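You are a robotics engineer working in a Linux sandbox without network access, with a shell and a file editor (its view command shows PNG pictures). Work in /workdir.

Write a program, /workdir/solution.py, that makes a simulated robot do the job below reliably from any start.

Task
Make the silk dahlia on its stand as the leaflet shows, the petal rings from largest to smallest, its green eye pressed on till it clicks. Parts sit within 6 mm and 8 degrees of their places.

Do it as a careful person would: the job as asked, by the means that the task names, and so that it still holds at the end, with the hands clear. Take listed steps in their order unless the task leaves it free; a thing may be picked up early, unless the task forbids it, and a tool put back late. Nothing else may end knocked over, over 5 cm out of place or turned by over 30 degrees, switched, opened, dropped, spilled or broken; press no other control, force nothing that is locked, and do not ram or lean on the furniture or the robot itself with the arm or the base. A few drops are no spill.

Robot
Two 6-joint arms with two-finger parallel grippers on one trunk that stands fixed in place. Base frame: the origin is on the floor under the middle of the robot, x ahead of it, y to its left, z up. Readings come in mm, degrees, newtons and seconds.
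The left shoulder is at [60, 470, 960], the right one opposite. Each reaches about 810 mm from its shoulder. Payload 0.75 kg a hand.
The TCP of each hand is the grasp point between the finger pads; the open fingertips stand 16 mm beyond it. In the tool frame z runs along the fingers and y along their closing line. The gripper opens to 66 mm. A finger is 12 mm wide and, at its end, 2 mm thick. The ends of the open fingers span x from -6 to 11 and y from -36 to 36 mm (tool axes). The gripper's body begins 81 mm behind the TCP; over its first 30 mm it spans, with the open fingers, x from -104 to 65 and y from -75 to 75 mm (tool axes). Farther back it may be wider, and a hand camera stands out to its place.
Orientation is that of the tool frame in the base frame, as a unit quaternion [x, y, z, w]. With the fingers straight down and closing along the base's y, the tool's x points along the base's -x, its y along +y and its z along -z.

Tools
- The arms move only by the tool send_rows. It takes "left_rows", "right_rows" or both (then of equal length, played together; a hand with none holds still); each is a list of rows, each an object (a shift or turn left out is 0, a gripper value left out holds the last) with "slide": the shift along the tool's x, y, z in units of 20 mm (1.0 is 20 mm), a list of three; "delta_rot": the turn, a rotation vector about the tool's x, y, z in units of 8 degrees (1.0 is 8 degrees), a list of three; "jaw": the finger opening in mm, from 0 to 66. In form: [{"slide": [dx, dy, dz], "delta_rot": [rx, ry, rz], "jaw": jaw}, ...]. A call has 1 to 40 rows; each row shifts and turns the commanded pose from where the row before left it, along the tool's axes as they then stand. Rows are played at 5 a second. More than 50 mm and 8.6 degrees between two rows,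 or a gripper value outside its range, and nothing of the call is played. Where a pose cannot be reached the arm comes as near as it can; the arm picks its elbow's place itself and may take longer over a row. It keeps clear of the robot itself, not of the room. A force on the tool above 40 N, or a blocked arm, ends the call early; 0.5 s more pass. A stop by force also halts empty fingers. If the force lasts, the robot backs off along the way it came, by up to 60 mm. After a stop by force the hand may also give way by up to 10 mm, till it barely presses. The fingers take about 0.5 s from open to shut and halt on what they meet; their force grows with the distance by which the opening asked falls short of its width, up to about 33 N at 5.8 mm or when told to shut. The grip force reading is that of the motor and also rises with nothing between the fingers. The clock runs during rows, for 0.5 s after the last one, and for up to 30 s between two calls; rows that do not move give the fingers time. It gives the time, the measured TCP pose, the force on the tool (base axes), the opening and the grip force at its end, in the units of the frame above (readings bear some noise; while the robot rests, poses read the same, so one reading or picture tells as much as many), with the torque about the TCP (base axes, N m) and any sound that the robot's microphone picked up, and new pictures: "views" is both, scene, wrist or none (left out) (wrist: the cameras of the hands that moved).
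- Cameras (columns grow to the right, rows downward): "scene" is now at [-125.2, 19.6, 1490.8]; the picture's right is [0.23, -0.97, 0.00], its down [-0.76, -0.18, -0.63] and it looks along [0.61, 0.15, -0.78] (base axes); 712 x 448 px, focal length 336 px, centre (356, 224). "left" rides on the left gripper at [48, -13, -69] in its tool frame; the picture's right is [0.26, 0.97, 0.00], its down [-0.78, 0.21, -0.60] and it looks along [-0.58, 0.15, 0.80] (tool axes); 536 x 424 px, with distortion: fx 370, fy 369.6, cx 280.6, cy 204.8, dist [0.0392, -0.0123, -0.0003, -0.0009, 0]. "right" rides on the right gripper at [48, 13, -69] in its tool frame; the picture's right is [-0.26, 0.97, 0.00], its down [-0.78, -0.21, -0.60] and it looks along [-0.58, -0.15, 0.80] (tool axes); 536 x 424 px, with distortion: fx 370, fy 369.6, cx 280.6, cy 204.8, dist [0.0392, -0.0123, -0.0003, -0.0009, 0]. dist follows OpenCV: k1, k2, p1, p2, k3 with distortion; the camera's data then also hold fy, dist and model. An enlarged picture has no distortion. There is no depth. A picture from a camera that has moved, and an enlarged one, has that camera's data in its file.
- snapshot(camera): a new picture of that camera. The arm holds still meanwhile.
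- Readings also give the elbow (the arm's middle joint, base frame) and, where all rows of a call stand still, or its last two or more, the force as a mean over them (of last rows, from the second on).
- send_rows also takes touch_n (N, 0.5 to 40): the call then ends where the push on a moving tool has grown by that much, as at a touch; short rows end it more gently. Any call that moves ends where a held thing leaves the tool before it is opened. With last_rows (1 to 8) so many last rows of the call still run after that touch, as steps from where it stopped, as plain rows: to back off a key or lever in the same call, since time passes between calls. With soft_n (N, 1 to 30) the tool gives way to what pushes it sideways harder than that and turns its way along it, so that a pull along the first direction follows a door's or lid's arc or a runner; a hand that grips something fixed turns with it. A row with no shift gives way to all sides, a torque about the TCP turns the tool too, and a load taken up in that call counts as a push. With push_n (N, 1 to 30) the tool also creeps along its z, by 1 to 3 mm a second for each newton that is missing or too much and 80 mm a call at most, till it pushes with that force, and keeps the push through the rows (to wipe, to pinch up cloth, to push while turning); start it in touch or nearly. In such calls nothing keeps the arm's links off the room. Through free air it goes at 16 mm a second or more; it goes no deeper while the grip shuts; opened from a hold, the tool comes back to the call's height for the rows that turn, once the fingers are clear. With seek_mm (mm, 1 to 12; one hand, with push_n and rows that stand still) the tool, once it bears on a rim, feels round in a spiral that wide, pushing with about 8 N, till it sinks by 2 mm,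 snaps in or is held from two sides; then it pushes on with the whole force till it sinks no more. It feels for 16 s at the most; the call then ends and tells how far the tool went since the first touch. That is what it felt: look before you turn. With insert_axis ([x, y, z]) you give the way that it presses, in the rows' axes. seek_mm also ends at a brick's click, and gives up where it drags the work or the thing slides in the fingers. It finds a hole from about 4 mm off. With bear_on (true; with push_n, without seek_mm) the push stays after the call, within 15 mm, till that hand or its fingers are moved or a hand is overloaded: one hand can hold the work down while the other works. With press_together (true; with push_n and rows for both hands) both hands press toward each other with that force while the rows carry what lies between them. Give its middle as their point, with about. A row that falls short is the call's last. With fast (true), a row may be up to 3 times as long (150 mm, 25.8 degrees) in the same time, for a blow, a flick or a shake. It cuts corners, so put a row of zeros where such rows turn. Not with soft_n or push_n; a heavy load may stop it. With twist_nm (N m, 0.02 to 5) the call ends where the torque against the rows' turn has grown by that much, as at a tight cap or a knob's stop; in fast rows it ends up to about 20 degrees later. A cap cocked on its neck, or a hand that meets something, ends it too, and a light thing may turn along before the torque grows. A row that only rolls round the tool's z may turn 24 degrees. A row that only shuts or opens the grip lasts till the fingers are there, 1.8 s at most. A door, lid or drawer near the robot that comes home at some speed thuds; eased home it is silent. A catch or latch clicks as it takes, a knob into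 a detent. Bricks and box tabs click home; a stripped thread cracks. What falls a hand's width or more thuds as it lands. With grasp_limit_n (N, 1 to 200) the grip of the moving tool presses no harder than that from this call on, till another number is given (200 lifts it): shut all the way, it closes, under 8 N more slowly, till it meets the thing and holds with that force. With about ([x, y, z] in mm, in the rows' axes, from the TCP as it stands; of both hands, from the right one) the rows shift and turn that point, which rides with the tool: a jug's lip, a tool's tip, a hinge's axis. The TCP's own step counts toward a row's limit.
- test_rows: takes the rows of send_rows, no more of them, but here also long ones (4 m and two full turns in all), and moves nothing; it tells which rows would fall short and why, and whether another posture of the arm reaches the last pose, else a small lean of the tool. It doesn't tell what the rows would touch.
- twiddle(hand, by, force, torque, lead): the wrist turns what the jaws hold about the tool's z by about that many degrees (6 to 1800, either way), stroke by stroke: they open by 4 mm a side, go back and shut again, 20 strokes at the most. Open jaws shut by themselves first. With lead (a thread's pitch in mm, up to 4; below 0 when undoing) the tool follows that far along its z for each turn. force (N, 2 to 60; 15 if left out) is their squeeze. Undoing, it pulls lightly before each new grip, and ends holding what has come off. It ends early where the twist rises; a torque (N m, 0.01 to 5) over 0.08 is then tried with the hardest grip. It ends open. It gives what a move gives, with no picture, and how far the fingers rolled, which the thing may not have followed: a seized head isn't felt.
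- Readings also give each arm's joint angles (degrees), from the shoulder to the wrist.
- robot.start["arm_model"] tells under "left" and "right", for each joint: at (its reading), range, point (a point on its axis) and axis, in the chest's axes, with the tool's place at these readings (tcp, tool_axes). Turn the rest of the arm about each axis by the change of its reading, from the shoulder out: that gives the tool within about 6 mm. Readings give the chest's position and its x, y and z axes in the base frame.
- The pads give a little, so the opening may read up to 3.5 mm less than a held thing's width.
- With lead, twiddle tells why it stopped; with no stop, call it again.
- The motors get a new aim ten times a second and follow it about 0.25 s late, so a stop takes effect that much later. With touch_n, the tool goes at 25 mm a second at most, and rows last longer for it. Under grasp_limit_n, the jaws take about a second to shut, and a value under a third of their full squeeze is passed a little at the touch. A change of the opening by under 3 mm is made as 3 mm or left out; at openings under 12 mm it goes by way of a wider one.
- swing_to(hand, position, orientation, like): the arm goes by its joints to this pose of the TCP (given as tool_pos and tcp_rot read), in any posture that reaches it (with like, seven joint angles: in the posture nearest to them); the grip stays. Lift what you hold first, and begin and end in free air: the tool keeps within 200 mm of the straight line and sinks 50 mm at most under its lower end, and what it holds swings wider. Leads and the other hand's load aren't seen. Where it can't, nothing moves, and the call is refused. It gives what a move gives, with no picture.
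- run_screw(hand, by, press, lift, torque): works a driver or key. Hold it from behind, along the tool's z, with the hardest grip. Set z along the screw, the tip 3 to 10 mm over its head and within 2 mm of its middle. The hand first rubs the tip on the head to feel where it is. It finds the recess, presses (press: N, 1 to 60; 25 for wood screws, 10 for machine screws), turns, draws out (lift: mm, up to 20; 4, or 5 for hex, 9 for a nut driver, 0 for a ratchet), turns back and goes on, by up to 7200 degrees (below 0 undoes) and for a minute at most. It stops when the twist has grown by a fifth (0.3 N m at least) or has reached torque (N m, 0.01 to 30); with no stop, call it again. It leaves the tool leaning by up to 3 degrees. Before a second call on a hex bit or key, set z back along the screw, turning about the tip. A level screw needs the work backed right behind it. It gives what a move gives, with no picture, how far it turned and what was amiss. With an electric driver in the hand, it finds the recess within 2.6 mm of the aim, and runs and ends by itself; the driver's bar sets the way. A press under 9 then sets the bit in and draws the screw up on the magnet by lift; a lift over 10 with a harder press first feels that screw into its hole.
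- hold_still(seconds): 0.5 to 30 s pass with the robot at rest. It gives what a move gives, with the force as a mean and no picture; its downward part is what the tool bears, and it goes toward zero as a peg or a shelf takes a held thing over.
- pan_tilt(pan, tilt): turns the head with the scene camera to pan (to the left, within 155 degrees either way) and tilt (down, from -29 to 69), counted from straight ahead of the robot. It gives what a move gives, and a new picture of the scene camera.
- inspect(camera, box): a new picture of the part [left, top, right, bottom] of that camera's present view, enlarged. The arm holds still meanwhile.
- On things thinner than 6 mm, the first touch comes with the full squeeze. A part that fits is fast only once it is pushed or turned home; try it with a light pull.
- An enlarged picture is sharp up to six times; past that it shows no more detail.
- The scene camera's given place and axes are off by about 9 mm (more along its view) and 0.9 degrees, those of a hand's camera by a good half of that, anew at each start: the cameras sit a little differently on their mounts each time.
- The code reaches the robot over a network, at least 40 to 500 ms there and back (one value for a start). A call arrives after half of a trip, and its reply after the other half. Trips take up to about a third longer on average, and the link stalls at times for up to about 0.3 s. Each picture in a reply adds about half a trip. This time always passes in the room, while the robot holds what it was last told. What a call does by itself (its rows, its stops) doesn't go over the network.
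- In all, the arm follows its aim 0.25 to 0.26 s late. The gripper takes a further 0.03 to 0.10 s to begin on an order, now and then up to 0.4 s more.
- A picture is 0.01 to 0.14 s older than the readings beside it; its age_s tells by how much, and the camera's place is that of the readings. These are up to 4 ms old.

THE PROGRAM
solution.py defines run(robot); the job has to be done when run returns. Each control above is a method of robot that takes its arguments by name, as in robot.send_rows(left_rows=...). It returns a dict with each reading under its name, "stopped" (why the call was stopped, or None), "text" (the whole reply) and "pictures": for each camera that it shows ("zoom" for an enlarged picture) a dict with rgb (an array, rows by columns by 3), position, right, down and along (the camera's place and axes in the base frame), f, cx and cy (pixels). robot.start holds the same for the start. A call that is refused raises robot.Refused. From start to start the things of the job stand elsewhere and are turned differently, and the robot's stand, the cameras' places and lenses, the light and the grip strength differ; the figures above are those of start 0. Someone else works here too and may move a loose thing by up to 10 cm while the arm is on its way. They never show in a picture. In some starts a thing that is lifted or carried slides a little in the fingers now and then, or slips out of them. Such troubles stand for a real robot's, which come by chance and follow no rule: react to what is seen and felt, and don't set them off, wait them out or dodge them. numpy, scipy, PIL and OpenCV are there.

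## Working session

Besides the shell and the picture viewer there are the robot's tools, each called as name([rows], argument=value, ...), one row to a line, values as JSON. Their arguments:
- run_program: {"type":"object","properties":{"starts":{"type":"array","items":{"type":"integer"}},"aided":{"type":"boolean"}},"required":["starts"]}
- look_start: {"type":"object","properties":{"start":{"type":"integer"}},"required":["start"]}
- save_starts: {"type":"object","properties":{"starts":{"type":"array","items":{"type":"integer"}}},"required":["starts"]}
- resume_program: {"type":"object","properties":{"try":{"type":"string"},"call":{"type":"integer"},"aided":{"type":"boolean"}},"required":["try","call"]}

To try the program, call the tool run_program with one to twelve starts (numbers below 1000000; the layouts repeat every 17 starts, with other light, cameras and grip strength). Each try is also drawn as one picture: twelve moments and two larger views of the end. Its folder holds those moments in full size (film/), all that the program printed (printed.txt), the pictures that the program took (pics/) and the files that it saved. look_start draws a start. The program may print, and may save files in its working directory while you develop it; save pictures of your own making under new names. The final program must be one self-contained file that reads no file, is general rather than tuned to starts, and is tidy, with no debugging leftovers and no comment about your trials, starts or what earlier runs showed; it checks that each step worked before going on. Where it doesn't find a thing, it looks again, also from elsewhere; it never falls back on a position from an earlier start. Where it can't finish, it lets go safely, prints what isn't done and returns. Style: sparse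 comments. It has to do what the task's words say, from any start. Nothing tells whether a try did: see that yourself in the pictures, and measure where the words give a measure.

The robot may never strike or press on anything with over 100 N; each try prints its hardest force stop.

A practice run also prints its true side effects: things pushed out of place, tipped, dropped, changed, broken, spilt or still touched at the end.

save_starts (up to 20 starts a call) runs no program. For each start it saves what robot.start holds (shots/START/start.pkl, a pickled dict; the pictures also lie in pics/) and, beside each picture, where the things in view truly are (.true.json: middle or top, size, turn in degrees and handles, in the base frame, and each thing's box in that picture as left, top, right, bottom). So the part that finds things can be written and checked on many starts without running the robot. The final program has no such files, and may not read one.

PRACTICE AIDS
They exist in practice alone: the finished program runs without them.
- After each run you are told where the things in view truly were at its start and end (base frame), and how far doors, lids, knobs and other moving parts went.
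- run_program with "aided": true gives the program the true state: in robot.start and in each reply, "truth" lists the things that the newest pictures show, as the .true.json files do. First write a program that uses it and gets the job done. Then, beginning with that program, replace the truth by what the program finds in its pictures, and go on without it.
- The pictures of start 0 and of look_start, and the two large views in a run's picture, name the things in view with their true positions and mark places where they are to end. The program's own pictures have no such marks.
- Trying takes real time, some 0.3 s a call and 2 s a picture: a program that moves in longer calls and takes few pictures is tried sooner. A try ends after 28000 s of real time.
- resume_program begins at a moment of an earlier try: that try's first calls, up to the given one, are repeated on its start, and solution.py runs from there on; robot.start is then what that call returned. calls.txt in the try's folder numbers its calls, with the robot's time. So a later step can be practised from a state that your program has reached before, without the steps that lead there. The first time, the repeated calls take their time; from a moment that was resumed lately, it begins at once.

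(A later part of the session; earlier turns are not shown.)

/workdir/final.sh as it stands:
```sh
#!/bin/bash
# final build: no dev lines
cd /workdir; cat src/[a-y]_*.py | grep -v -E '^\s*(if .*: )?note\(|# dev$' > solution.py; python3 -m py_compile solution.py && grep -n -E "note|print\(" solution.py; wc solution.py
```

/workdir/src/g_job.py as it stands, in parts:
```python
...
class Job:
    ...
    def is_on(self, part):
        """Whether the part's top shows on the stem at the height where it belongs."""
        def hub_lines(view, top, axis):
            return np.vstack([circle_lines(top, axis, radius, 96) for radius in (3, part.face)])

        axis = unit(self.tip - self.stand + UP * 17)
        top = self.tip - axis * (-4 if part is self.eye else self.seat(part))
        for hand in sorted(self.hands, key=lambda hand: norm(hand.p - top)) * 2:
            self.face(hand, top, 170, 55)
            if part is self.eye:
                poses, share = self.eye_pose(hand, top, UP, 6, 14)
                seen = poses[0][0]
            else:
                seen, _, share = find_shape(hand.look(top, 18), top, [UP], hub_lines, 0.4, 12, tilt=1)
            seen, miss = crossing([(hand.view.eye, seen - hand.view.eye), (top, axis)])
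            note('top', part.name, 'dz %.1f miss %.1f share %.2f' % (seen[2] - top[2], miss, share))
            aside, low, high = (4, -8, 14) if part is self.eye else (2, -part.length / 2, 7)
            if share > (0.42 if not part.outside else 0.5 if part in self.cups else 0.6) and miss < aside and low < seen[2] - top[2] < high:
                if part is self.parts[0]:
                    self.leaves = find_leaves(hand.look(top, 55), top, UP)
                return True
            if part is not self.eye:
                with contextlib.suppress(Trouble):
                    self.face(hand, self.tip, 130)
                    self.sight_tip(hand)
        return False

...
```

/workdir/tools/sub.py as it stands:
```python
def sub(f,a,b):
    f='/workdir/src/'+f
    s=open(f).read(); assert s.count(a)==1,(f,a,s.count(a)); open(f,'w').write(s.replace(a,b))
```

```bash
cd /workdir && python3 - <<'E'
import sys; sys.path.insert(0,'tools')
from sub import sub
sub('g_job.py','            if share > (0.42 if not part.outside else 0.5 if part in self.cups else 0.6) and miss','            least = 0.5 if part in self.cups else 0.6 if part.outside else 0.42\n            if share > least and miss')
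E
./build.sh && cat src/a_motion.py src/b_plan.py
```

```text
import contextlib
import copy
import itertools

import cv2
import numpy as np
from scipy import ndimage
from scipy.optimize import least_squares, linear_sum_assignment
from scipy.spatial.transform import Rotation

UP = np.array([0.0, 0.0, 1.0])
HANDS = ("left", "right")


class Trouble(Exception):
    """A step did not work."""


def unit(v):
    v = np.asarray(v, float)
    return v / np.linalg.norm(v, axis=-1, keepdims=True)


def norm(v):
    return np.linalg.norm(v, axis=-1)


def turn(vector):
    return Rotation.from_rotvec(vector, degrees=True).as_matrix()


def turn_of(matrix):
    return Rotation.from_matrix(matrix).as_rotvec(degrees=True)


def angle(a, b):
    return np.degrees(np.arccos(np.clip(np.sum(unit(a) * unit(b), -1), -1, 1)))


def turn_onto(a, b):
    axis = np.cross(a, b)
    return turn(unit(axis) * angle(a, b)) if norm(axis) > 1e-9 else np.eye(3)


def heading(degrees):
    a = np.radians(degrees)
    return np.stack([np.cos(a), np.sin(a), np.zeros_like(a)], -1)


def across(v, axis):
    return v - np.sum(v * axis, -1, keepdims=True) * axis


def cross_axes(axis):
    u = unit(np.cross(axis, [0, 1, 0] if abs(axis[1]) < 0.9 else [1, 0, 0]))
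    return u, np.cross(axis, u)


def leaning(axis, toward, lean):
    """Tool axes with the fingers leaning off -axis and the hand camera on top."""
    toward = unit(across(toward, axis))
    c, s = np.cos(np.radians(lean)), np.sin(np.radians(lean))
    x, z = toward * c + axis * s, toward * s - axis * c
    return np.stack([x, np.cross(z, x), z], -1)


def leanings(axis, leans):
    """Tool axes for these leans toward all sides, and the lean of each."""
    sides = circle(0, axis, 1, 72)
    return np.array([leaning(axis, toward, lean) for lean in leans for toward in sides]), np.repeat(leans, len(sides))


def lean_of(axis):
    """The lean of the fingers against an axis that is given in the tool's frame."""
    return np.degrees(np.arctan2(axis[0], -axis[2]))


class Arm:
    """Kinematics, and moves that allow for the sag and friction of the joints."""

    LOW = np.array([-170, -100, 24, -168, -100, -170.0])  # a nearly straight elbow could bend the wrong way
    HIGH = np.array([170, 67, 170, 168, 120, 170.0])

    def __init__(self, robot, hand):
        self.robot, self.hand = robot, hand
        model = robot.start["arm_model"][hand]
        points = np.array(model["point"]) + robot.start["chest position"]
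        tcp = np.array(model["tcp"]) + robot.start["chest position"]
        self.shoulder = points[1]
        self.links = norm(np.diff([points[1], points[3], points[5], tcp], axis=0))
        self.crook = np.degrees(np.arctan2(60, 300))
        self.signs = np.array([-1, 1, 1, -1, 1, -1] if hand == "left" else [1] * 6)
        self.side = 1 if hand == "left" else -1
        self.zero, self.aim, self.bias, self.offset = np.zeros(6), np.zeros(6), np.zeros(3), np.zeros(3)
        self.read(robot.start)
        self.fix, self.way, self.heard_click = np.zeros((6, 2)), np.zeros(6), False
        self.aim = self.q + self.slack(self.q)[0]
        self.doubt = np.tile(np.diag([0.3, 0.15]) ** 2, (6, 1, 1))

    def read(self, reply):
        name = self.hand + "_"
        self.reply = reply
        self.width = reply[name + "gripper_width"]
        self.force = np.array(reply[name + "contact_force"], float)
        self.motors = np.array(reply[name + "joint angles"])[[0, 1, 3, 4, 5, 6]] * self.signs
        self.told = np.array(reply[name + "tool_pos"], float), Rotation.from_quat(reply[name + "tcp_rot"]).as_matrix()
        self.locate(self.told[0] + self.bias, self.told[1])

    def locate(self, p, R):
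        """The true pose from one that the motors give."""
        self.motors = self.ik(p + self.offset, R, self.motors)
        self.correct(self.zero)

    def correct(self, zero, shift=0.0):
        """Set the joints' offsets, and shift the whole arm."""
        self.aim, self.zero = self.aim + zero - self.zero, zero
        self.shoulder, self.offset = self.shoulder + shift, self.offset + shift
        self.q = self.motors + self.zero
        self.p, self.R = self.fk(self.q)

    def chain(self, q):
        """Elbow, wrist, TCP and tool axes."""
        q = np.asarray(q, float)
        out = heading(q[..., 0])
        upper, fore = np.radians(q[..., 1:2] + self.crook), np.radians(q[..., 1:2] + q[..., 2:3])
        elbow = self.shoulder + self.links[0] * (out * np.sin(upper) + UP * np.cos(upper))
        wrist = elbow + self.links[1] * (out * np.sin(fore) + UP * np.cos(fore))
        R = self.forearm(q[..., 0], q[..., 1] + q[..., 2])
        R = R @ Rotation.from_euler("ZYZ", q[..., 3:], degrees=True).as_matrix()
        return elbow, wrist, wrist + self.links[2] * R[..., 2], R

    @staticmethod
    def forearm(waist, slope):
        return Rotation.from_euler("ZY", np.stack([waist, slope], -1), degrees=True).as_matrix()

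    def fk(self, q):
        return self.chain(q)[2:]

    def ik(self, p, R, near=None):
        """Joint angles, elbow up; out of reach the elbow comes out straight."""
        a, b, c = self.links
        w = p - c * R[..., 2] - self.shoulder
        far = np.minimum(norm(w), a + b - 1e-6)
        waist = np.degrees(np.arctan2(w[..., 1], w[..., 0]))
        slope = np.degrees(np.arctan2(norm(w[..., :2]), w[..., 2]))
        upper = slope - np.degrees(np.arccos(np.clip((a * a + far * far - b * b) / (2 * a * far), -1, 1)))
        fore = slope + np.degrees(np.arccos(np.clip((b * b + far * far - a * a) / (2 * b * far), -1, 1)))
        M = np.swapaxes(self.forearm(waist, fore), -1, -2) @ R
        wrist = np.degrees([np.arctan2(M[..., 1, 2], M[..., 0, 2]), np.arccos(np.clip(M[..., 2, 2], -1, 1)),
                            np.arctan2(M[..., 2, 1], -M[..., 2, 0])])
        q = np.stack([waist, upper - self.crook, fore - upper + self.crook, *wrist], -1)
        if near is None:
            return q
        both = np.array([q, q * [1, 1, 1, 1, -1, 1] + [0, 0, 0, 180, 0, 180]])
        both = near + (both - near + 180) % 360 - 180
        return both[np.argmin(norm(both - near))]

    def margin(self, q):
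        return np.minimum(q - self.zero - self.LOW, self.HIGH - q + self.zero).min(-1)

    def slack(self, q):
        """Sag and half the friction band of each joint, in degrees of command."""
        load = norm((self.chain(q)[1] - self.shoulder)[:2]) / 420
        sag = np.array([0, -load, -0.5 * np.sin(np.radians(q[1] + q[2])), 0, -0.05, 0])
        band = np.array([0.12, 0.35 + 0.38 * load, 0.43, 0.2, 0.2, 0.22])
        return sag + self.fix[:, 0], np.maximum(band + self.fix[:, 1], 0.03)

    def rows(self, start, goal):
        """The fewest rows from one aim to another, and the aim after each."""
        count = int(np.abs(goal - start).max() / 12)
        while True:
            count += 1
            aims = np.linspace(start, goal, count + 1)
            p, R = self.fk(aims - self.zero)
            slides = np.einsum("nji,nj->ni", R[:-1], np.diff(p, axis=0))
            turns = turn_of(np.swapaxes(R[:-1], 1, 2) @ R[1:])
            if norm(slides).max() < 46 and norm(turns).max() < 8.3:
                return [({"slide": (slide / 20).tolist(), "delta_rot": (spin / 8).tolist()}, aim)
                        for slide, spin, aim in zip(slides, turns, aims[1:])]

    def send(self, aims, jaw=None, rest=1, **options):
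        aims = [self.aim, *aims]
        steps = [step for pair in zip(aims, aims[1:]) for step in self.rows(*pair)] + [({}, aims[-1]) for _ in range(rest)]
        if jaw is not None:
            steps[0][0]["jaw"] = float(np.clip(jaw, 0, 66))
        for first in range(0, len(steps), 40):
            rows, aims = zip(*steps[first:first + 40])
            self.read(self.robot.send_rows(**{self.hand + "_rows": list(rows)}, **options))
            self.aim = aims[-1]
            self.heard_click |= any(word in str(self.reply.get("heard")) for word in ("snap", "click"))
            if self.reply["stopped"] or "out of reach" in self.reply["text"]:
                self.aim, self.way = self.q, np.zeros(6)
                self.doubt[:, 0, 0] += 1
                raise Trouble(self.reply["stopped"] or "the arm fell short of a pose")

    def follow(self, path, jaw=None, **options):
        """Go through joint angles; each joint's command leads by its friction."""
        start, path = self.q, np.array(path)
        ways = np.diff(np.vstack([start, path]), axis=0)
        ways = np.clip(ways * len(path) / [0.03, 0.03, 0.04, 0.1, 0.1, 0.1], -1, 1)
        aims = []
        for q, way in zip([start, *path], [ways[0], *ways]):
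            sag, band = self.slack(q)
            aims.append(q + sag + band * way)
        self.way = ways[-1]
        self.send(aims, jaw, **options)
        self.learn(path[-1] - self.q, ways[-1], norm(path[-1] - start))

    def learn(self, short, way, travel):
        """Update each joint's sag and friction; a stretched arm tells little about them."""
        bend = np.sin(np.radians(np.clip(1.5 * (self.q[2] - self.crook), 3, 90)))
        noise = np.array([0.1, 0.1 / bend, 0.18 / bend, 0.4, 0.3 / bend, 0.4]) ** 2
        for j in range(6):
            self.doubt[j] += np.diag([0.03 ** 2 + min(0.008 * travel, 0.3) ** 2, 0.01 ** 2])
            if abs(way[j]) == 1:
                h = np.array([1, way[j]])
                gain = self.doubt[j] @ h / (h @ self.doubt[j] @ h + noise[j])
                self.fix[j] += gain * np.clip(short[j], -2, 2)
                self.doubt[j] -= np.outer(gain, h @ self.doubt[j])

    def line(self, p, R, step):
        spin = turn_of(R @ self.R.T)
        count = int(max(norm(p - self.p) / step, norm(spin) / 6)) + 1
        path = [self.q]
        for s in np.arange(1, count + 1) / count:
            path.append(self.ik(self.p + (p - self.p) * s, turn(spin * s) @ self.R, path[-1]))
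        return np.array(path[1:])

    def move(self, p, R=None, step=20, **options):
        path = self.line(np.asarray(p, float), self.R if R is None else R, step)
        if self.margin(path).min() < min(self.margin(self.q), 0) - 3.5:
            raise Trouble("a pose is out of reach")
        self.follow(path, **options)

    def rise(self, height):
        """Go straight up, and inward as far as the arm's length calls for."""
        goals = self.p + UP * height - heading(self.q[0]) * np.linspace(0, 2 * height, 15)[:, None]
        self.move(goals[np.argmax(np.minimum(self.ik(goals, self.R)[:, 2], 28))], step=10)

    def creep(self, goal, point, way=-UP, within=0.4):
        """A short step of a point of the tool: onward with the arm, sideways with the wrist, whose friction is least."""
        miss = goal - self.at(point)
        p, R = self.fk(self.q + 0.01 * np.eye(6)[3:5])
        step = np.linalg.solve(np.vstack([(p + R @ point - self.at(point)) / 0.01, way]).T, miss)
        if norm(across(miss, way)) < within:
            step = np.array([0, 0, miss @ way])
        p, R = self.fk(self.aim)
        aim = self.ik(p + way * max(step[2], 0), R, self.aim)
        aim[3:5] += 0.8 * step[:2]
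        turning = np.where(np.abs(aim - self.aim) > 0.06, np.sign(aim - self.aim), self.way)
        aim[3:5] += 0.125 * (turning - self.way)[3:5] * step[:2].any()
        self.way = turning
        self.send(np.linspace(self.aim, aim, int(norm(miss) / 4) + 2)[1:])

    def lower(self, goal, point, heights, way=-UP, within=0.4):
        """Creep through these heights over the goal; False if something blocks the way."""
        for height in heights:
            self.creep(goal - way * height, point, way, within)
            if self.force[2] > 6.5:
                return False
        return True

    def hover(self, goal, point, height, within, way=-UP):
        for _ in range(8):
            if self.aside(goal, point, way) > within:
                self.creep(goal - way * height, point, way)

    def reach_for(self, goal, point, clear, way):
        """Line up at a clear height and creep to the goal; gives by how much the point stays short."""
        self.lower(goal, point, [clear + 4, clear + 1], way)
        self.hover(goal, point, clear, 0.9, way)
        free = self.lower(goal, point, np.linspace(clear, 0, int(clear / 3.5) + 2)[1:], way, 0.7)
        for _ in range(4):
            if free and ((goal - self.at(point)) @ way > 0.7 or self.aside(goal, point, way) > 1.2):
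                free = self.lower(goal, point, [0], way, 0.7)
        return (goal - self.at(point)) @ way

    def sink(self, goal, point, depth):
        """Go down past the goal in small steps; False if the load lands there."""
        for _ in range(9):
            height = (self.at(point) - goal)[2]
            if height < -depth or not self.lower(goal, point, [height - 2.5], within=0.9 if height > 1 else 5):
                break
        return (self.at(point) - goal)[2] < -depth

    def unload(self):
        """Take the push off the tool, so that it doesn't jump when it comes free."""
        if self.force[2] > 4:
            self.follow([self.q])

    def aside(self, goal, point, way=-UP):
        return norm(across(goal - self.at(point), way))

    def at(self, point):
        return self.p + self.R @ point

    def arc(self, start, goal):
        count = int(max(norm(self.fk(goal)[0] - self.fk(start)[0]) / 35, np.abs(goal - start).max() / 7)) + 1
        return np.linspace(start, goal, count + 1)[1:]

    def swing(self, q):
        p, R = self.fk(q - self.zero)
        self.read(self.robot.swing_to(hand=self.hand, position=p.tolist(),
                                      orientation=Rotation.from_matrix(R).as_quat().tolist(),
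                                      like=np.insert(q * self.signs, 2, 0).tolist()))
        self.aim, self.way = np.array(q, float), np.zeros(6)

    def grip(self, jaw, **options):
        self.send([], jaw, rest=2, **options)


TABLE = 740.0
BOARD, STAND_TOP = TABLE + 8, TABLE + 40
AREA = (200, 1000), (-650, 660)
PARK = np.array([0, -35, 115, 0, 90, 0.0])
# The hand as balls in tool axes: x, y, z, radius.
HAND_BALLS = np.array(
    [(0, s * y, z, r) for s in (-1, 1) for y, z, r in ((20, -25, 19), (24, -52, 28), (28, -90, 28), (58, -90, 26))]
    + [(52, 0, -76, 27), (-84, 12, -112, 26), (-84, -12, -112, 26), (-50, 0, -115, 24), (0, 0, -92, 30),
       (0, 0, -130, 38), (0, 0, -165, 38), (0, 0, -200, 42)], float)
OPEN_FINGERS = np.array([(0, 0, 8, 8), (0, -32, 8, 9), (0, 32, 8, 9), (0, -38, -15, 14), (0, 38, -15, 14)], float)
NOTHING = np.zeros((0, 4))


def gap_to(points, posts):
    """Distance from points to upright posts (x, y, radius, top); below zero inside."""
    gap = np.full(points.shape[:-1], np.inf)
    for x, y, radius, top in posts:
        aside, above = norm(points[..., :2] - [x, y]) - radius, points[..., 2] - top
        gap = np.minimum(gap, np.hypot(np.maximum(aside, 0), np.maximum(above, 0)) + np.minimum(np.maximum(aside, above), 0))
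    return gap


def body(arm, q, load):
    """Centres and radii of the balls that make up the forearm, the hand and its load."""
    elbow, wrist, tcp, R = arm.chain(np.atleast_2d(q))
    balls = np.vstack([HAND_BALLS, load])
    hand = tcp[:, None] + np.einsum("nij,kj->nki", R, balls[:, :3])
    links = wrist[:, None] + (elbow - wrist)[:, None] * np.linspace(0.15, 1, 6)[:, None]
    return np.concatenate([hand, links], 1), np.r_[balls[:, 3], [38] * 6]


def shadow(hand):
    """An arm as posts for the other one to keep off."""
    points, radii = body(hand, hand.q, hand.load_balls())
    return [(x, y, radius + 10, z + radius + 10) for (x, y, z), radius in zip(points[0], radii)]


def clearance(arm, q, posts, load):
    """Least gap between the arm with its load and the table, the wall, the robot's platform or the posts."""
    points, radii = body(arm, q, load)
    x, y, z = np.moveaxis(points, -1, 0)
    platform = np.hypot(np.maximum(x - 180, 0), np.maximum(z - 836, 0))
    gap = np.min([z - BOARD, y - AREA[1][0], platform, gap_to(points, [*posts, (*arm.shoulder[:2], 75, 1000)])], 0)
    return (gap - radii).min(1)


def rate_poses(arm, p, R, posts, load):
    """Joint angles and a cost for each pose; the cost is infinite where it can't be used."""
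    q = arm.ik(p, R)
    gap, margin = clearance(arm, q, posts, load), arm.margin(q)
    cost = (np.maximum(25 - gap, 0) / 8) ** 2 + (np.maximum(14 - margin, 0) / 5) ** 2
    cost += (np.maximum(32 - q[:, 4], 0) / 7) ** 2 + (q[:, 3] / 70) ** 2
    return q, np.where((gap > 3) & (margin > 0) & (q[:, 4] > 12), cost, np.inf)


def route(arm, goal, posts, load):
    """A path of joint angles to the goal that keeps off the posts, by lifting the hand or else by tucking the arm in."""
    def lifted(q, height):
        p, R = arm.fk(q)
        path = [q]
        for z in np.arange(p[2] + 30, height + 30, 30):
            for pull in (0, 15, 30, 60):
                spot = np.r_[p[:2], min(z, height)] - heading(q[0]) * pull
                step = arm.ik(spot, R, path[-1])
                if arm.margin(step) > 0 and step[2] > min(q[2], 28):
                    p = spot
                    path.append(step)
                    break
        return path

    ends = arm.fk(np.array([arm.q, goal]))[0]
    tight = clearance(arm, [arm.q, goal], posts, load)
    best = None
    for tuck, height in itertools.product((0, 0.3, 0.7), (0, 830, 880, 930, 970, 1000, 1030, 1060, 1100, 1150)):
        rise, fall = lifted(arm.q, height), lifted(goal, height)[::-1]
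        turns = [q + tuck * (PARK - q) * [0, 1, 1, 0, 0, 0] for q in (rise[-1], fall[0]) if tuck]
        corners = [rise[-1], *turns, fall[0]]
        path = np.array([*rise[1:], *(q for pair in zip(corners, corners[1:]) for q in arm.arc(*pair)), *fall[1:]])
        dense = np.linspace(np.vstack([arm.q, path[:-1]]), path, 4)[1:].reshape(-1, 6)
        tcp = arm.fk(dense)[0]
        away = norm(tcp[:, None, :2] - ends[:, :2])
        spare = clearance(arm, dense, posts, load) - np.minimum((tight + 0.5 * away).min(1) - 4, 25)
        spare = min(spare.min(), (tcp[:, 2] - np.minimum((ends[:, 2] + away).min(1) - 5, 825)).min())
        if best is None or spare > best[0] + 1:
            best = spare, path
        if spare >= 0:
            break
    return best[1]
```

```bash
cd /workdir && ./final.sh && md5sum solution.py && cp solution.py /tmp/final_a.py && grep -n "#" solution.py | head -20
```

```text
1965:        print(f"The {hand.hand} hand could not be put away.")
1973:        print(f"Stopped, as {trouble}. Not in place: {', '.join(part.name for part in job.loose)}.")
 1976 12565 99180 solution.py
bb02204a5a023c6625616aa515942782  solution.py
81:    LOW = np.array([-170, -100, 24, -168, -100, -170.0])  # a nearly straight elbow could bend the wrong way
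316:# The hand as balls in tool axes: x, y, z, radius.
534:STEM_LENGTH, KNOB, TIP_HEIGHT = 178.0, 122.0, 143.5  # the knob counts down from the tip, the tip up from the stand
1206:        self.setbacks = Trouble, robot.Refused, ValueError, cv2.error  # the last two from a fit to a useless picture
```

run_program(starts=[195,196,197,198,199,200,201,202])

```text
start 195: the program ran to its end; ended at 1189 s after 749 calls; force stops 0; side effects: none; picture: runs/075_start195/film.png
truly, at the start (base frame, mm): flower stand middle [469.0, -54.0, 760.0], turned -163.0 degrees; dahlia stem middle [552.0, -358.0, 837.0], turned -90.0 degrees; dahlia leaf collar middle [513.0, -240.0, 757.0], turned -90.0 degrees; dahlia leaf collar middle [613.0, -176.0, 757.0], turned 92.0 degrees; dahlia calyx middle [441.0, -162.0, 754.0], turned 95.0 degrees; petal ring middle [591.0, 420.0, 754.0], turned -49.0 degrees; petal ring middle [424.0, 172.0, 756.0], turned 95.0 degrees; petal ring middle [330.0, 310.0, 760.0], turned 22.0 degrees; petal ring middle [594.0, 183.0, 761.0], turned 129.0 degrees; petal ring middle [355.0, -181.0, 762.0], turned 101.0 degrees; petal ring middle [459.0, -412.0, 754.0], turned 140.0 degrees; stamen crown middle [621.0, -350.0, 752.0], turned 120.0 degrees; flower eye middle [369.0, -290.0, 755.0], turned 102.0 degrees; dahlia trimmings board middle [465.0, -280.0, 757.0], turned -90.0 degrees; dahlia parts board middle [474.0, 300.0, 747.0], turned -89.0 degrees
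truly, at the end (base frame, mm): flower stand middle [469.0, -54.0, 760.0], turned -163.0 degrees; dahlia leaf collar middle [468.0, -53.0, 811.0], turned 65.0 degrees; dahlia leaf collar middle [468.0, -53.0, 829.0], turned 65.0 degrees; dahlia calyx middle [467.0, -53.0, 844.0], turned 82.0 degrees; petal ring middle [467.0, -53.0, 856.0], turned 172.0 degrees; petal ring middle [467.0, -53.0, 869.0], turned 135.0 degrees; petal ring middle [466.0, -53.0, 881.0], turned -160.0 degrees; petal ring middle [466.0, -53.0, 891.0], turned 39.0 degrees; petal ring middle [466.0, -53.0, 900.0], turned 71.0 degrees; petal ring middle [466.0, -53.0, 907.0], turned -129.0 degrees; stamen crown middle [465.0, -53.0, 911.0], turned 101.0 degrees; flower eye middle [465.0, -53.0, 921.0], turned -138.0 degrees; dahlia parts board middle [474.0, 300.0, 747.0], turned -89.0 degrees; dahlia trimmings board middle [465.0, -280.0, 757.0], turned -90.0 degrees

start 196: the program ran to its end; ended at 1395 s after 814 calls; force stops 0; side effects: none; picture: runs/075_start196/film.png
truly, at the start (base frame, mm): flower stand middle [457.0, -10.0, 760.0], turned 129.0 degrees; dahlia stem middle [558.0, -321.0, 837.0], turned -91.0 degrees; dahlia leaf collar middle [521.0, -202.0, 757.0], turned -91.0 degrees; dahlia leaf collar middle [588.0, -203.0, 757.0], turned -91.0 degrees; dahlia calyx middle [453.0, -161.0, 754.0], turned -91.0 degrees; petal ring middle [547.0, 394.0, 754.0], turned -87.0 degrees; petal ring middle [397.0, 243.0, 758.0], turned -65.0 degrees; petal ring middle [367.0, 434.0, 760.0], turned -52.0 degrees; petal ring middle [580.0, 260.0, 761.0], turned 171.0 degrees; petal ring middle [336.0, -147.0, 762.0], turned 101.0 degrees; petal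 ring middle [608.0, -351.0, 760.0], turned -51.0 degrees; stamen crown middle [394.0, -346.0, 755.0], turned -153.0 degrees; flower eye middle [361.0, -231.0, 755.0], turned 22.0 degrees; dahlia trimmings board middle [472.0, -241.0, 757.0], turned -91.0 degrees; dahlia parts board middle [468.0, 334.0, 747.0], turned -87.0 degrees
truly, at the end (base frame, mm): flower stand middle [457.0, -10.0, 760.0], turned 129.0 degrees; dahlia leaf collar middle [457.0, -11.0, 811.0], turned 30.0 degrees; dahlia leaf collar middle [457.0, -11.0, 829.0], turned 30.0 degrees; petal ring middle [458.0, -12.0, 856.0], turned 124.0 degrees; petal ring middle [457.0, -13.0, 869.0], turned 140.0 degrees; petal ring middle [457.0, -13.0, 881.0], turned 93.0 degrees; petal ring middle [457.0, -13.0, 891.0], turned 103.0 degrees; petal ring middle [457.0, -13.0, 900.0], turned 144.0 degrees; petal ring middle [457.0, -13.0, 907.0], turned -36.0 degrees; stamen crown middle [457.0, -13.0, 911.0], turned 106.0 degrees; flower eye middle [457.0, -14.0, 921.0], turned 145.0 degrees; dahlia parts board middle [468.0, 334.0, 747.0], turned -87.0 degrees

start 197: the program ran to its end; ended at 1561 s after 802 calls; force stops 0; side effects: none; picture: runs/075_start197/film.png
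truly, at the start (base frame, mm): flower stand middle [467.0, 85.0, 760.0], turned 151.0 degrees; dahlia stem middle [555.0, -283.0, 837.0], turned -96.0 degrees; dahlia leaf collar middle [529.0, -161.0, 757.0], turned -96.0 degrees; dahlia leaf collar middle [595.0, -168.0, 757.0], turned -96.0 degrees; dahlia calyx middle [323.0, -116.0, 750.0], turned 93.0 degrees; petal ring middle [558.0, 495.0, 754.0], turned -89.0 degrees; petal ring middle [348.0, 314.0, 758.0], turned 106.0 degrees; petal ring middle [340.0, 507.0, 760.0], turned -24.0 degrees; petal ring middle [481.0, 334.0, 761.0], turned 122.0 degrees; petal ring middle [333.0, -201.0, 762.0], turned 72.0 degrees; petal ring middle [393.0, -319.0, 754.0], turned -158.0 degrees; stamen crown middle [459.0, -306.0, 755.0], turned 175.0 degrees; flower eye middle [589.0, -255.0, 755.0], turned 40.0 degrees; dahlia trimmings board middle [477.0, -196.0, 757.0], turned -96.0 degrees; dahlia parts board middle [434.0, 401.0, 747.0], turned -87.0 degrees
truly, at the end (base frame, mm): flower stand middle [467.0, 85.0, 760.0], turned 151.0 degrees; dahlia leaf collar middle [466.0, 84.0, 811.0], turned -38.0 degrees; dahlia leaf collar middle [466.0, 83.0, 829.0], turned -37.0 degrees; petal ring middle [465.0, 83.0, 856.0], turned -124.0 degrees; petal ring middle [466.0, 83.0, 869.0], turned -171.0 degrees; petal ring middle [465.0, 83.0, 881.0], turned 25.0 degrees; petal ring middle [465.0, 82.0, 891.0], turned -164.0 degrees; petal ring middle [465.0, 82.0, 900.0], turned -112.0 degrees; petal ring middle [465.0, 82.0, 907.0], turned 13.0 degrees; stamen crown middle [465.0, 82.0, 911.0], turned -40.0 degrees; flower eye middle [465.0, 82.0, 921.0], turned -64.0 degrees; dahlia parts board middle [434.0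, 401.0, 747.0], turned -87.0 degrees

start 198: the program ran to its end; ended at 1303 s after 736 calls; force stops 0; side effects: none; picture: runs/075_start198/film.png
truly, at the start (base frame, mm): flower stand middle [474.0, 111.0, 760.0], turned 25.0 degrees; dahlia stem middle [555.0, -268.0, 837.0], turned -87.0 degrees; dahlia leaf collar middle [510.0, -153.0, 757.0], turned -87.0 degrees; dahlia leaf collar middle [592.0, -116.0, 757.0], turned -81.0 degrees; dahlia calyx middle [449.0, -154.0, 754.0], turned -98.0 degrees; petal ring middle [602.0, 438.0, 754.0], turned 14.0 degrees; petal ring middle [392.0, 307.0, 758.0], turned 163.0 degrees; petal ring middle [443.0, 448.0, 760.0], turned 51.0 degrees; petal ring middle [538.0, 287.0, 761.0], turned 74.0 degrees; petal ring middle [316.0, -93.0, 762.0], turned 150.0 degrees; petal ring middle [364.0, -217.0, 760.0], turned 142.0 degrees; stamen crown middle [507.0, -266.0, 755.0], turned -44.0 degrees; flower eye middle [592.0, -307.0, 755.0], turned -112.0 degrees; dahlia trimmings board middle [464.0, -195.0, 757.0], turned -87.0 degrees; dahlia parts board middle [464.0, 335.0, 747.0], turned -96.0 degrees
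truly, at the end (base frame, mm): flower stand middle [474.0, 111.0, 760.0], turned 25.0 degrees; dahlia leaf collar middle [474.0, 113.0, 829.0], turned -22.0 degrees; dahlia leaf collar middle [474.0, 113.0, 811.0], turned -22.0 degrees; petal ring middle [475.0, 114.0, 856.0], turned -15.0 degrees; petal ring middle [475.0, 113.0, 869.0], turned 50.0 degrees; petal ring middle [475.0, 114.0, 881.0], turned 107.0 degrees; petal ring middle [475.0, 114.0, 891.0], turned -117.0 degrees; petal ring middle [476.0, 115.0, 900.0], turned 50.0 degrees; petal ring middle [475.0, 115.0, 907.0], turned -54.0 degrees; stamen crown middle [475.0, 115.0, 911.0], turned 66.0 degrees; flower eye middle [475.0, 114.0, 921.0], turned -137.0 degrees; dahlia parts board middle [464.0, 335.0, 747.0], turned -96.0 degrees

start 199: the program ran to its end; ended at 1296 s after 831 calls; force stops 0; side effects: none; picture: runs/075_start199/film.png
truly, at the start (base frame, mm): flower stand middle [487.0, 68.0, 760.0], turned -36.0 degrees; dahlia stem middle [552.0, -358.0, 837.0], turned -90.0 degrees; dahlia leaf collar middle [488.0, -148.0, 751.0], turned 107.0 degrees; dahlia leaf collar middle [578.0, -180.0, 757.0], turned 85.0 degrees; dahlia calyx middle [711.0, -326.0, 746.0], turned 99.0 degrees; petal ring middle [584.0, 381.0, 754.0], turned -26.0 degrees; petal ring middle [334.0, 172.0, 758.0], turned -12.0 degrees; petal ring middle [384.0, 416.0, 759.0], turned -46.0 degrees; petal ring middle [550.0, 214.0, 761.0], turned -90.0 degrees; petal ring middle [393.0, -197.0, 762.0], turned 75.0 degrees; petal ring middle [387.0, -375.0, 760.0], turned -161.0 degrees; stamen crown middle [558.0, -399.0, 755.0], turned 32.0 degrees; flower eye middle [502.0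, -339.0, 755.0], turned -42.0 degrees; dahlia trimmings board middle [465.0, -280.0, 757.0], turned -90.0 degrees; dahlia parts board middle [465.0, 290.0, 747.0], turned -90.0 degrees
truly, at the end (base frame, mm): flower stand middle [445.0, -11.0, 760.0], turned -36.0 degrees; dahlia leaf collar middle [443.0, -12.0, 829.0], turned 95.0 degrees; dahlia leaf collar middle [444.0, -12.0, 811.0], turned 96.0 degrees; petal ring middle [443.0, -13.0, 856.0], turned -1.0 degrees; petal ring middle [443.0, -13.0, 869.0], turned 128.0 degrees; petal ring middle [442.0, -13.0, 881.0], turned 99.0 degrees; petal ring middle [442.0, -13.0, 891.0], turned -153.0 degrees; petal ring middle [442.0, -13.0, 900.0], turned -111.0 degrees; petal ring middle [442.0, -13.0, 907.0], turned 104.0 degrees; stamen crown middle [441.0, -14.0, 911.0], turned 48.0 degrees; flower eye middle [442.0, -14.0, 921.0], turned 10.0 degrees; dahlia parts board middle [466.0, 289.0, 747.0], turned -90.0 degrees; dahlia trimmings board middle [465.0, -280.0, 757.0], turned -90.0 degrees

start 200: the program ran to its end; ended at 3409 s after 1344 calls; force stops 0; side effects: none; picture: runs/075_start200/film.png
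truly, at the start (base frame, mm): flower stand middle [378.0, 20.0, 760.0], turned -20.0 degrees; dahlia stem middle [502.0, -308.0, 837.0], turned -90.0 degrees; dahlia leaf collar middle [463.0, -190.0, 757.0], turned -90.0 degrees; dahlia leaf collar middle [579.0, -160.0, 751.0], turned 91.0 degrees; dahlia calyx middle [255.0, -353.0, 749.0], turned -8.0 degrees; petal ring middle [530.0, 422.0, 754.0], turned 68.0 degrees; petal ring middle [381.0, 241.0, 758.0], turned -79.0 degrees; petal ring middle [364.0, 373.0, 760.0], turned 115.0 degrees; petal ring middle [516.0, 252.0, 761.0], turned -79.0 degrees; petal ring middle [295.0, -112.0, 762.0], turned 135.0 degrees; petal ring middle [296.0, -227.0, 760.0], turned 45.0 degrees; stamen crown middle [536.0, -264.0, 755.0], turned 96.0 degrees; flower eye middle [310.0, -297.0, 755.0], turned 57.0 degrees; dahlia parts board middle [419.0, 311.0, 747.0], turned -79.0 degrees; dahlia trimmings board middle [415.0, -230.0, 757.0], turned -90.0 degrees; dahlia leaflet middle [739.0, 70.0, 873.0], turned -85.0 degrees
truly, at the end (base frame, mm): flower stand middle [378.0, 20.0, 760.0], turned -20.0 degrees; dahlia stem middle [379.0, 20.0, 835.0], turned -20.0 degrees; dahlia leaf collar middle [379.0, 20.0, 811.0], turned 109.0 degrees; dahlia leaf collar middle [407.0, 14.0, 789.0], turned 64.0 degrees; dahlia calyx middle [255.0, -353.0, 749.0], turned -8.0 degrees; petal ring middle [530.0, 422.0, 754.0], turned 68.0 degrees; petal ring middle [381.0, 241.0, 758.0], turned -79.0 degrees; petal ring middle [364.0, 373.0, 760.0], turned 115.0 degrees; petal ring middle [516.0, 252.0, 761.0], turned -79.0 degrees; petal ring middle [295.0, -112.0, 762.0], turned 135.0 degrees; petal ring middle [296.0,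 -227.0, 760.0], turned 45.0 degrees; stamen crown middle [536.0, -264.0, 755.0], turned 96.0 degrees; flower eye middle [310.0, -297.0, 755.0], turned 57.0 degrees; dahlia parts board middle [419.0, 311.0, 747.0], turned -79.0 degrees; dahlia trimmings board middle [415.0, -230.0, 757.0], turned -90.0 degrees
Stopped, as the second leaf collar is not where it was seen. Not in place: second leaf collar, calyx, 124 mm ring, 110 mm ring, 96 mm ring, 82 mm ring, 62 mm ring, 48 mm ring, stamen crown, eye.

start 201: the program ran to its end; ended at 1197 s after 732 calls; force stops 0; side effects: none; picture: runs/075_start201/film.png
truly, at the start (base frame, mm): flower stand middle [392.0, 73.0, 760.0], turned 16.0 degrees; dahlia stem middle [552.0, -258.0, 837.0], turned -90.0 degrees; dahlia leaf collar middle [327.0, -309.0, 749.0], turned -4.0 degrees; dahlia leaf collar middle [593.0, -151.0, 757.0], turned 114.0 degrees; dahlia calyx middle [497.0, -93.0, 754.0], turned -120.0 degrees; petal ring middle [599.0, 510.0, 754.0], turned -91.0 degrees; petal ring middle [384.0, 259.0, 754.0], turned -108.0 degrees; petal ring middle [335.0, 464.0, 760.0], turned -133.0 degrees; petal ring middle [581.0, 309.0, 761.0], turned 169.0 degrees; petal ring middle [303.0, -124.0, 756.0], turned 54.0 degrees; petal ring middle [360.0, -225.0, 760.0], turned -90.0 degrees; stamen crown middle [459.0, -305.0, 752.0], turned -174.0 degrees; flower eye middle [600.0, -277.0, 755.0], turned 94.0 degrees; dahlia trimmings board middle [465.0, -180.0, 757.0], turned -90.0 degrees; dahlia parts board middle [474.0, 396.0, 747.0], turned -86.0 degrees; dahlia leaflet middle [773.0, 88.0, 873.0], turned -89.0 degrees
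truly, at the end (base frame, mm): flower stand middle [392.0, 73.0, 760.0], turned 16.0 degrees; dahlia leaf collar middle [393.0, 73.0, 829.0], turned -165.0 degrees; dahlia leaf collar middle [393.0, 73.0, 811.0], turned -165.0 degrees; petal ring middle [394.0, 73.0, 856.0], turned -115.0 degrees; petal ring middle [395.0, 73.0, 869.0], turned 48.0 degrees; petal ring middle [395.0, 73.0, 881.0], turned 112.0 degrees; petal ring middle [395.0, 72.0, 891.0], turned 165.0 degrees; petal ring middle [395.0, 73.0, 900.0], turned -109.0 degrees; petal ring middle [396.0, 73.0, 907.0], turned 97.0 degrees; stamen crown middle [395.0, 73.0, 911.0], turned -1.0 degrees; flower eye middle [396.0, 72.0, 921.0], turned 68.0 degrees; dahlia parts board middle [474.0, 396.0, 747.0], turned -86.0 degrees

start 202: the program ran to its end; ended at 1305 s after 766 calls; force stops 0; side effects: none; picture: runs/075_start202/film.png
truly, at the start (base frame, mm): flower stand middle [380.0, 71.0, 760.0], turned 163.0 degrees; dahlia stem middle [562.0, -280.0, 837.0], turned -89.0 degrees; dahlia leaf collar middle [522.0, -162.0, 757.0], turned -89.0 degrees; dahlia leaf collar middle [589.0, -162.0, 757.0], turned -89.0 degrees; dahlia calyx middle [438.0, -98.0, 754.0], turned 44.0 degrees; petal ring middle [510.0, 406.0, 754.0], turned -5.0 degrees; petal ring middle [347.0, 308.0, 758.0], turned -96.0 degrees; petal ring middle [307.0, 464.0, 760.0], turned 43.0 degrees; petal ring middle [517.0, 267.0, 758.0], turned -109.0 degrees; petal ring middle [355.0, -89.0, 762.0], turned 89.0 degrees; petal ring middle [384.0, -311.0, 760.0], turned 25.0 degrees; stamen crown middle [487.0, -279.0, 755.0], turned 152.0 degrees; flower eye middle [388.0, -243.0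, 755.0], turned -38.0 degrees; dahlia trimmings board middle [474.0, -203.0, 757.0], turned -89.0 degrees
truly, at the end (base frame, mm): flower stand middle [380.0, 71.0, 760.0], turned 163.0 degrees; dahlia leaf collar middle [380.0, 71.0, 811.0], turned -16.0 degrees; dahlia leaf collar middle [379.0, 72.0, 829.0], turned -4.0 degrees; petal ring middle [379.0, 72.0, 856.0], turned -64.0 degrees; petal ring middle [379.0, 72.0, 869.0], turned 167.0 degrees; petal ring middle [379.0, 72.0, 881.0], turned -80.0 degrees; petal ring middle [378.0, 73.0, 891.0], turned 131.0 degrees; petal ring middle [378.0, 73.0, 900.0], turned 7.0 degrees; petal ring middle [378.0, 73.0, 907.0], turned -120.0 degrees; stamen crown middle [378.0, 73.0, 911.0], turned -79.0 degrees; flower eye middle [378.0, 73.0, 921.0], turned 151.0 degrees; dahlia parts board middle [443.0, 397.0, 747.0], turned -90.0 degrees
```

View /workdir/runs/075_start200/film.png

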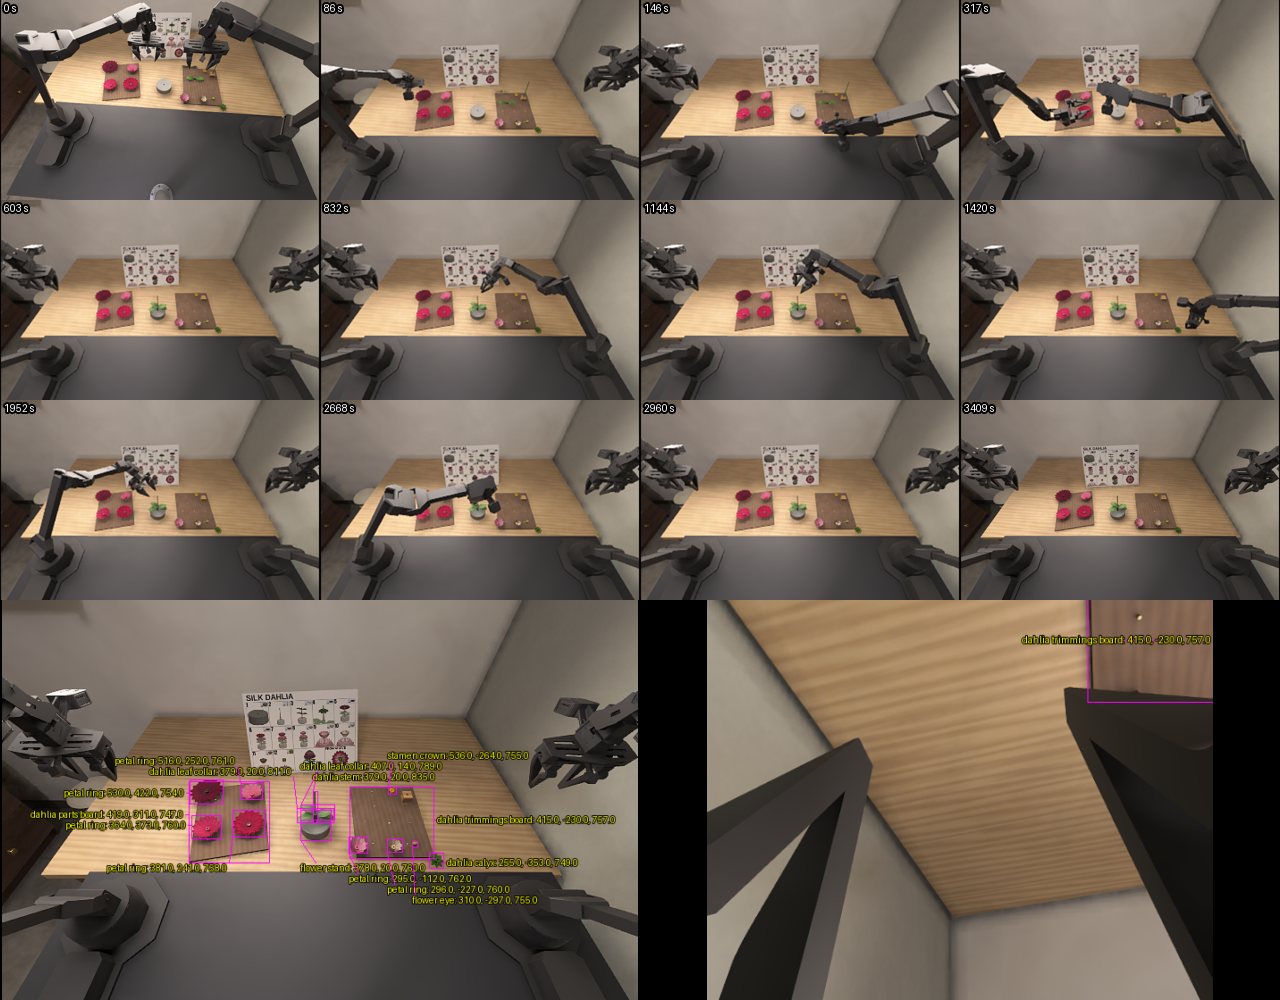

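```bash
cd /workdir && cat tools/pics.py; ls runs/075_start200 | head; ls runs/075_start200/pics | wc -l; grep -n -i -E "thud|heard|leaves|slid" runs/075_start200/calls.txt | head; head -3 runs/075_start200/calls.txt | cut -c1-300
```

```text
# pics.py RUN from to [cols] [W]: the program's hand pictures of a run without log
import sys,json; sys.path.insert(0,'/workdir/tools')
from logs import *
run,a,b=sys.argv[1],int(sys.argv[2]),int(sys.argv[3]); ims=[];lab=[]
for f in sorted(glob.glob(run+'/pics/*zoom.png'),key=lambda f:int(f.split('/')[-1].split('_')[0])):
    n=int(f.split('/')[-1].split('_')[0]); im=cv2.imread(f)
    if a<=n<=b and im.shape[1]<600: ims.append(im[...,::-1]); lab.append(n)
cols=int(sys.argv[4]) if len(sys.argv)>4 else 8
sheet(ims,cols,1400//cols,labels=lab); print(len(ims))
calls.txt
film
film.png
pics
printed.txt
solution.py
1404
1 2.1 s swing_to
2 4.5 s swing_to
3 6.2 s pan_tilt
```

```bash
cd /workdir && awk '$2>380 && $2<640' runs/075_start200/calls.txt | awk '{printf "%s:%s:%s ", $1,$2,substr($4,1,4)}' | cut -c1-3000; ls runs/075_start200/pics | sed -n 1,8p
```

```text
175:383.9:send 176:388.3:send 177:388.9:insp 178:392.1:send 179:392.6:insp 180:397.7:send 181:405.3:send 182:405.9:insp 183:411.8:send 184:412.3:insp 185:414.0:insp 186:417.4:send 187:417.9:insp 188:419.1:insp 189:420.3:insp 190:424.8:send 191:427.2:send 192:427.8:insp 193:429.8:send 194:431.4:send 195:432.9:send 196:434.5:send 197:435.9:send 198:437.5:send 199:439.6:send 200:440.1:insp 201:442.9:send 202:443.5:insp 203:453.0:send 204:453.6:insp 205:456.0:send 206:457.6:send 207:459.3:send 208:460.8:send 209:462.3:send 210:462.9:insp 211:464.6:send 212:466.0:send 213:467.4:send 214:468.9:send 215:470.3:send 216:471.7:send 217:473.2:send 218:474.6:send 219:476.0:send 220:477.4:send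 221:478.9:send 222:480.4:send 223:482.0:send 224:483.6:send 225:485.2:send 226:486.9:send 227:488.5:send 228:490.1:send 229:491.7:send 230:492.2:insp 231:494.1:send 232:496.9:send 233:500.1:send 234:500.6:insp 235:501.6:insp 236:511.6:send 237:517.3:send 238:517.8:insp 239:521.8:send 240:522.3:insp 241:523.8:insp 242:527.8:send 243:528.3:insp 244:529.4:insp 245:530.5:insp 246:540.1:send 247:545.2:send 248:547.4:send 249:548.0:insp 250:549.8:send 251:551.5:send 252:553.1:send 253:554.5:send 254:555.9:send 255:557.3:send 256:559.0:send 257:559.5:insp 258:562.4:send 259:562.9:insp 260:572.5:send 261:580.6:send 262:582.2:send 263:583.6:send 264:585.9:send 265:587.3:send 266:588.9:send 267:591.2:send 268:593.0:send 269:600.4:send 270:601.0:insp 271:601.7:insp 272:602.5:insp 273:603.3:insp 274:604.1:insp 275:604.9:insp 276:612.5:send 277:613.1:insp 278:617.2:send 279:617.8:insp 280:622.4:send 281:627.0:send 282:627.6:insp 283:631.8:send 284:632.3:insp 285:637.3:send 
000_left.json
000_left.png
000_right.json
000_right.png
000_scene.json
000_scene.png
003_scene.json
003_scene.png
```

```bash
cd /workdir && python3 tools/pics.py runs/075_start200 234 320 8
```

```text
17
```

View /tmp/m.png

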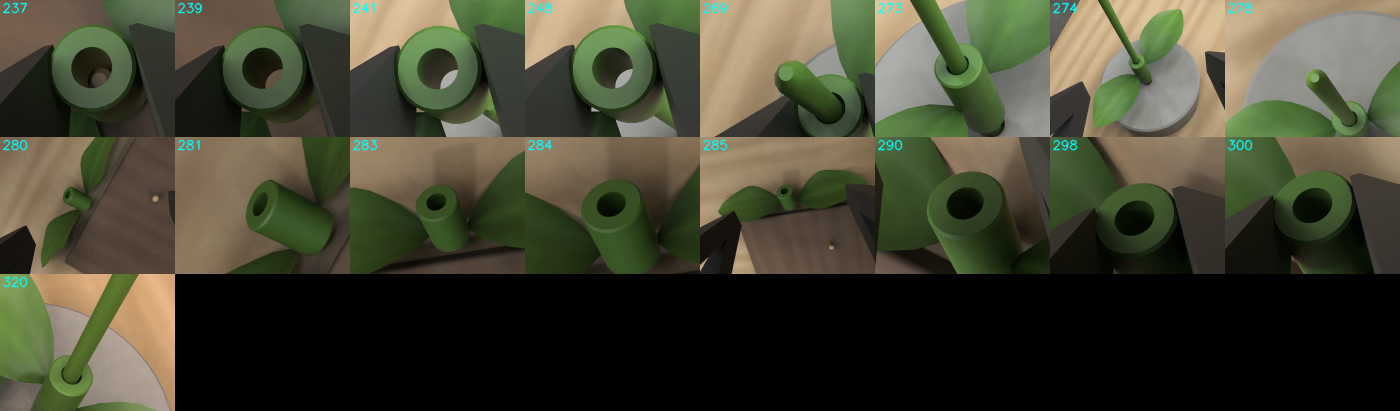

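```bash
cd /workdir && python3 tools/pics.py runs/075_start200 300 430 10
```

```text
50
```

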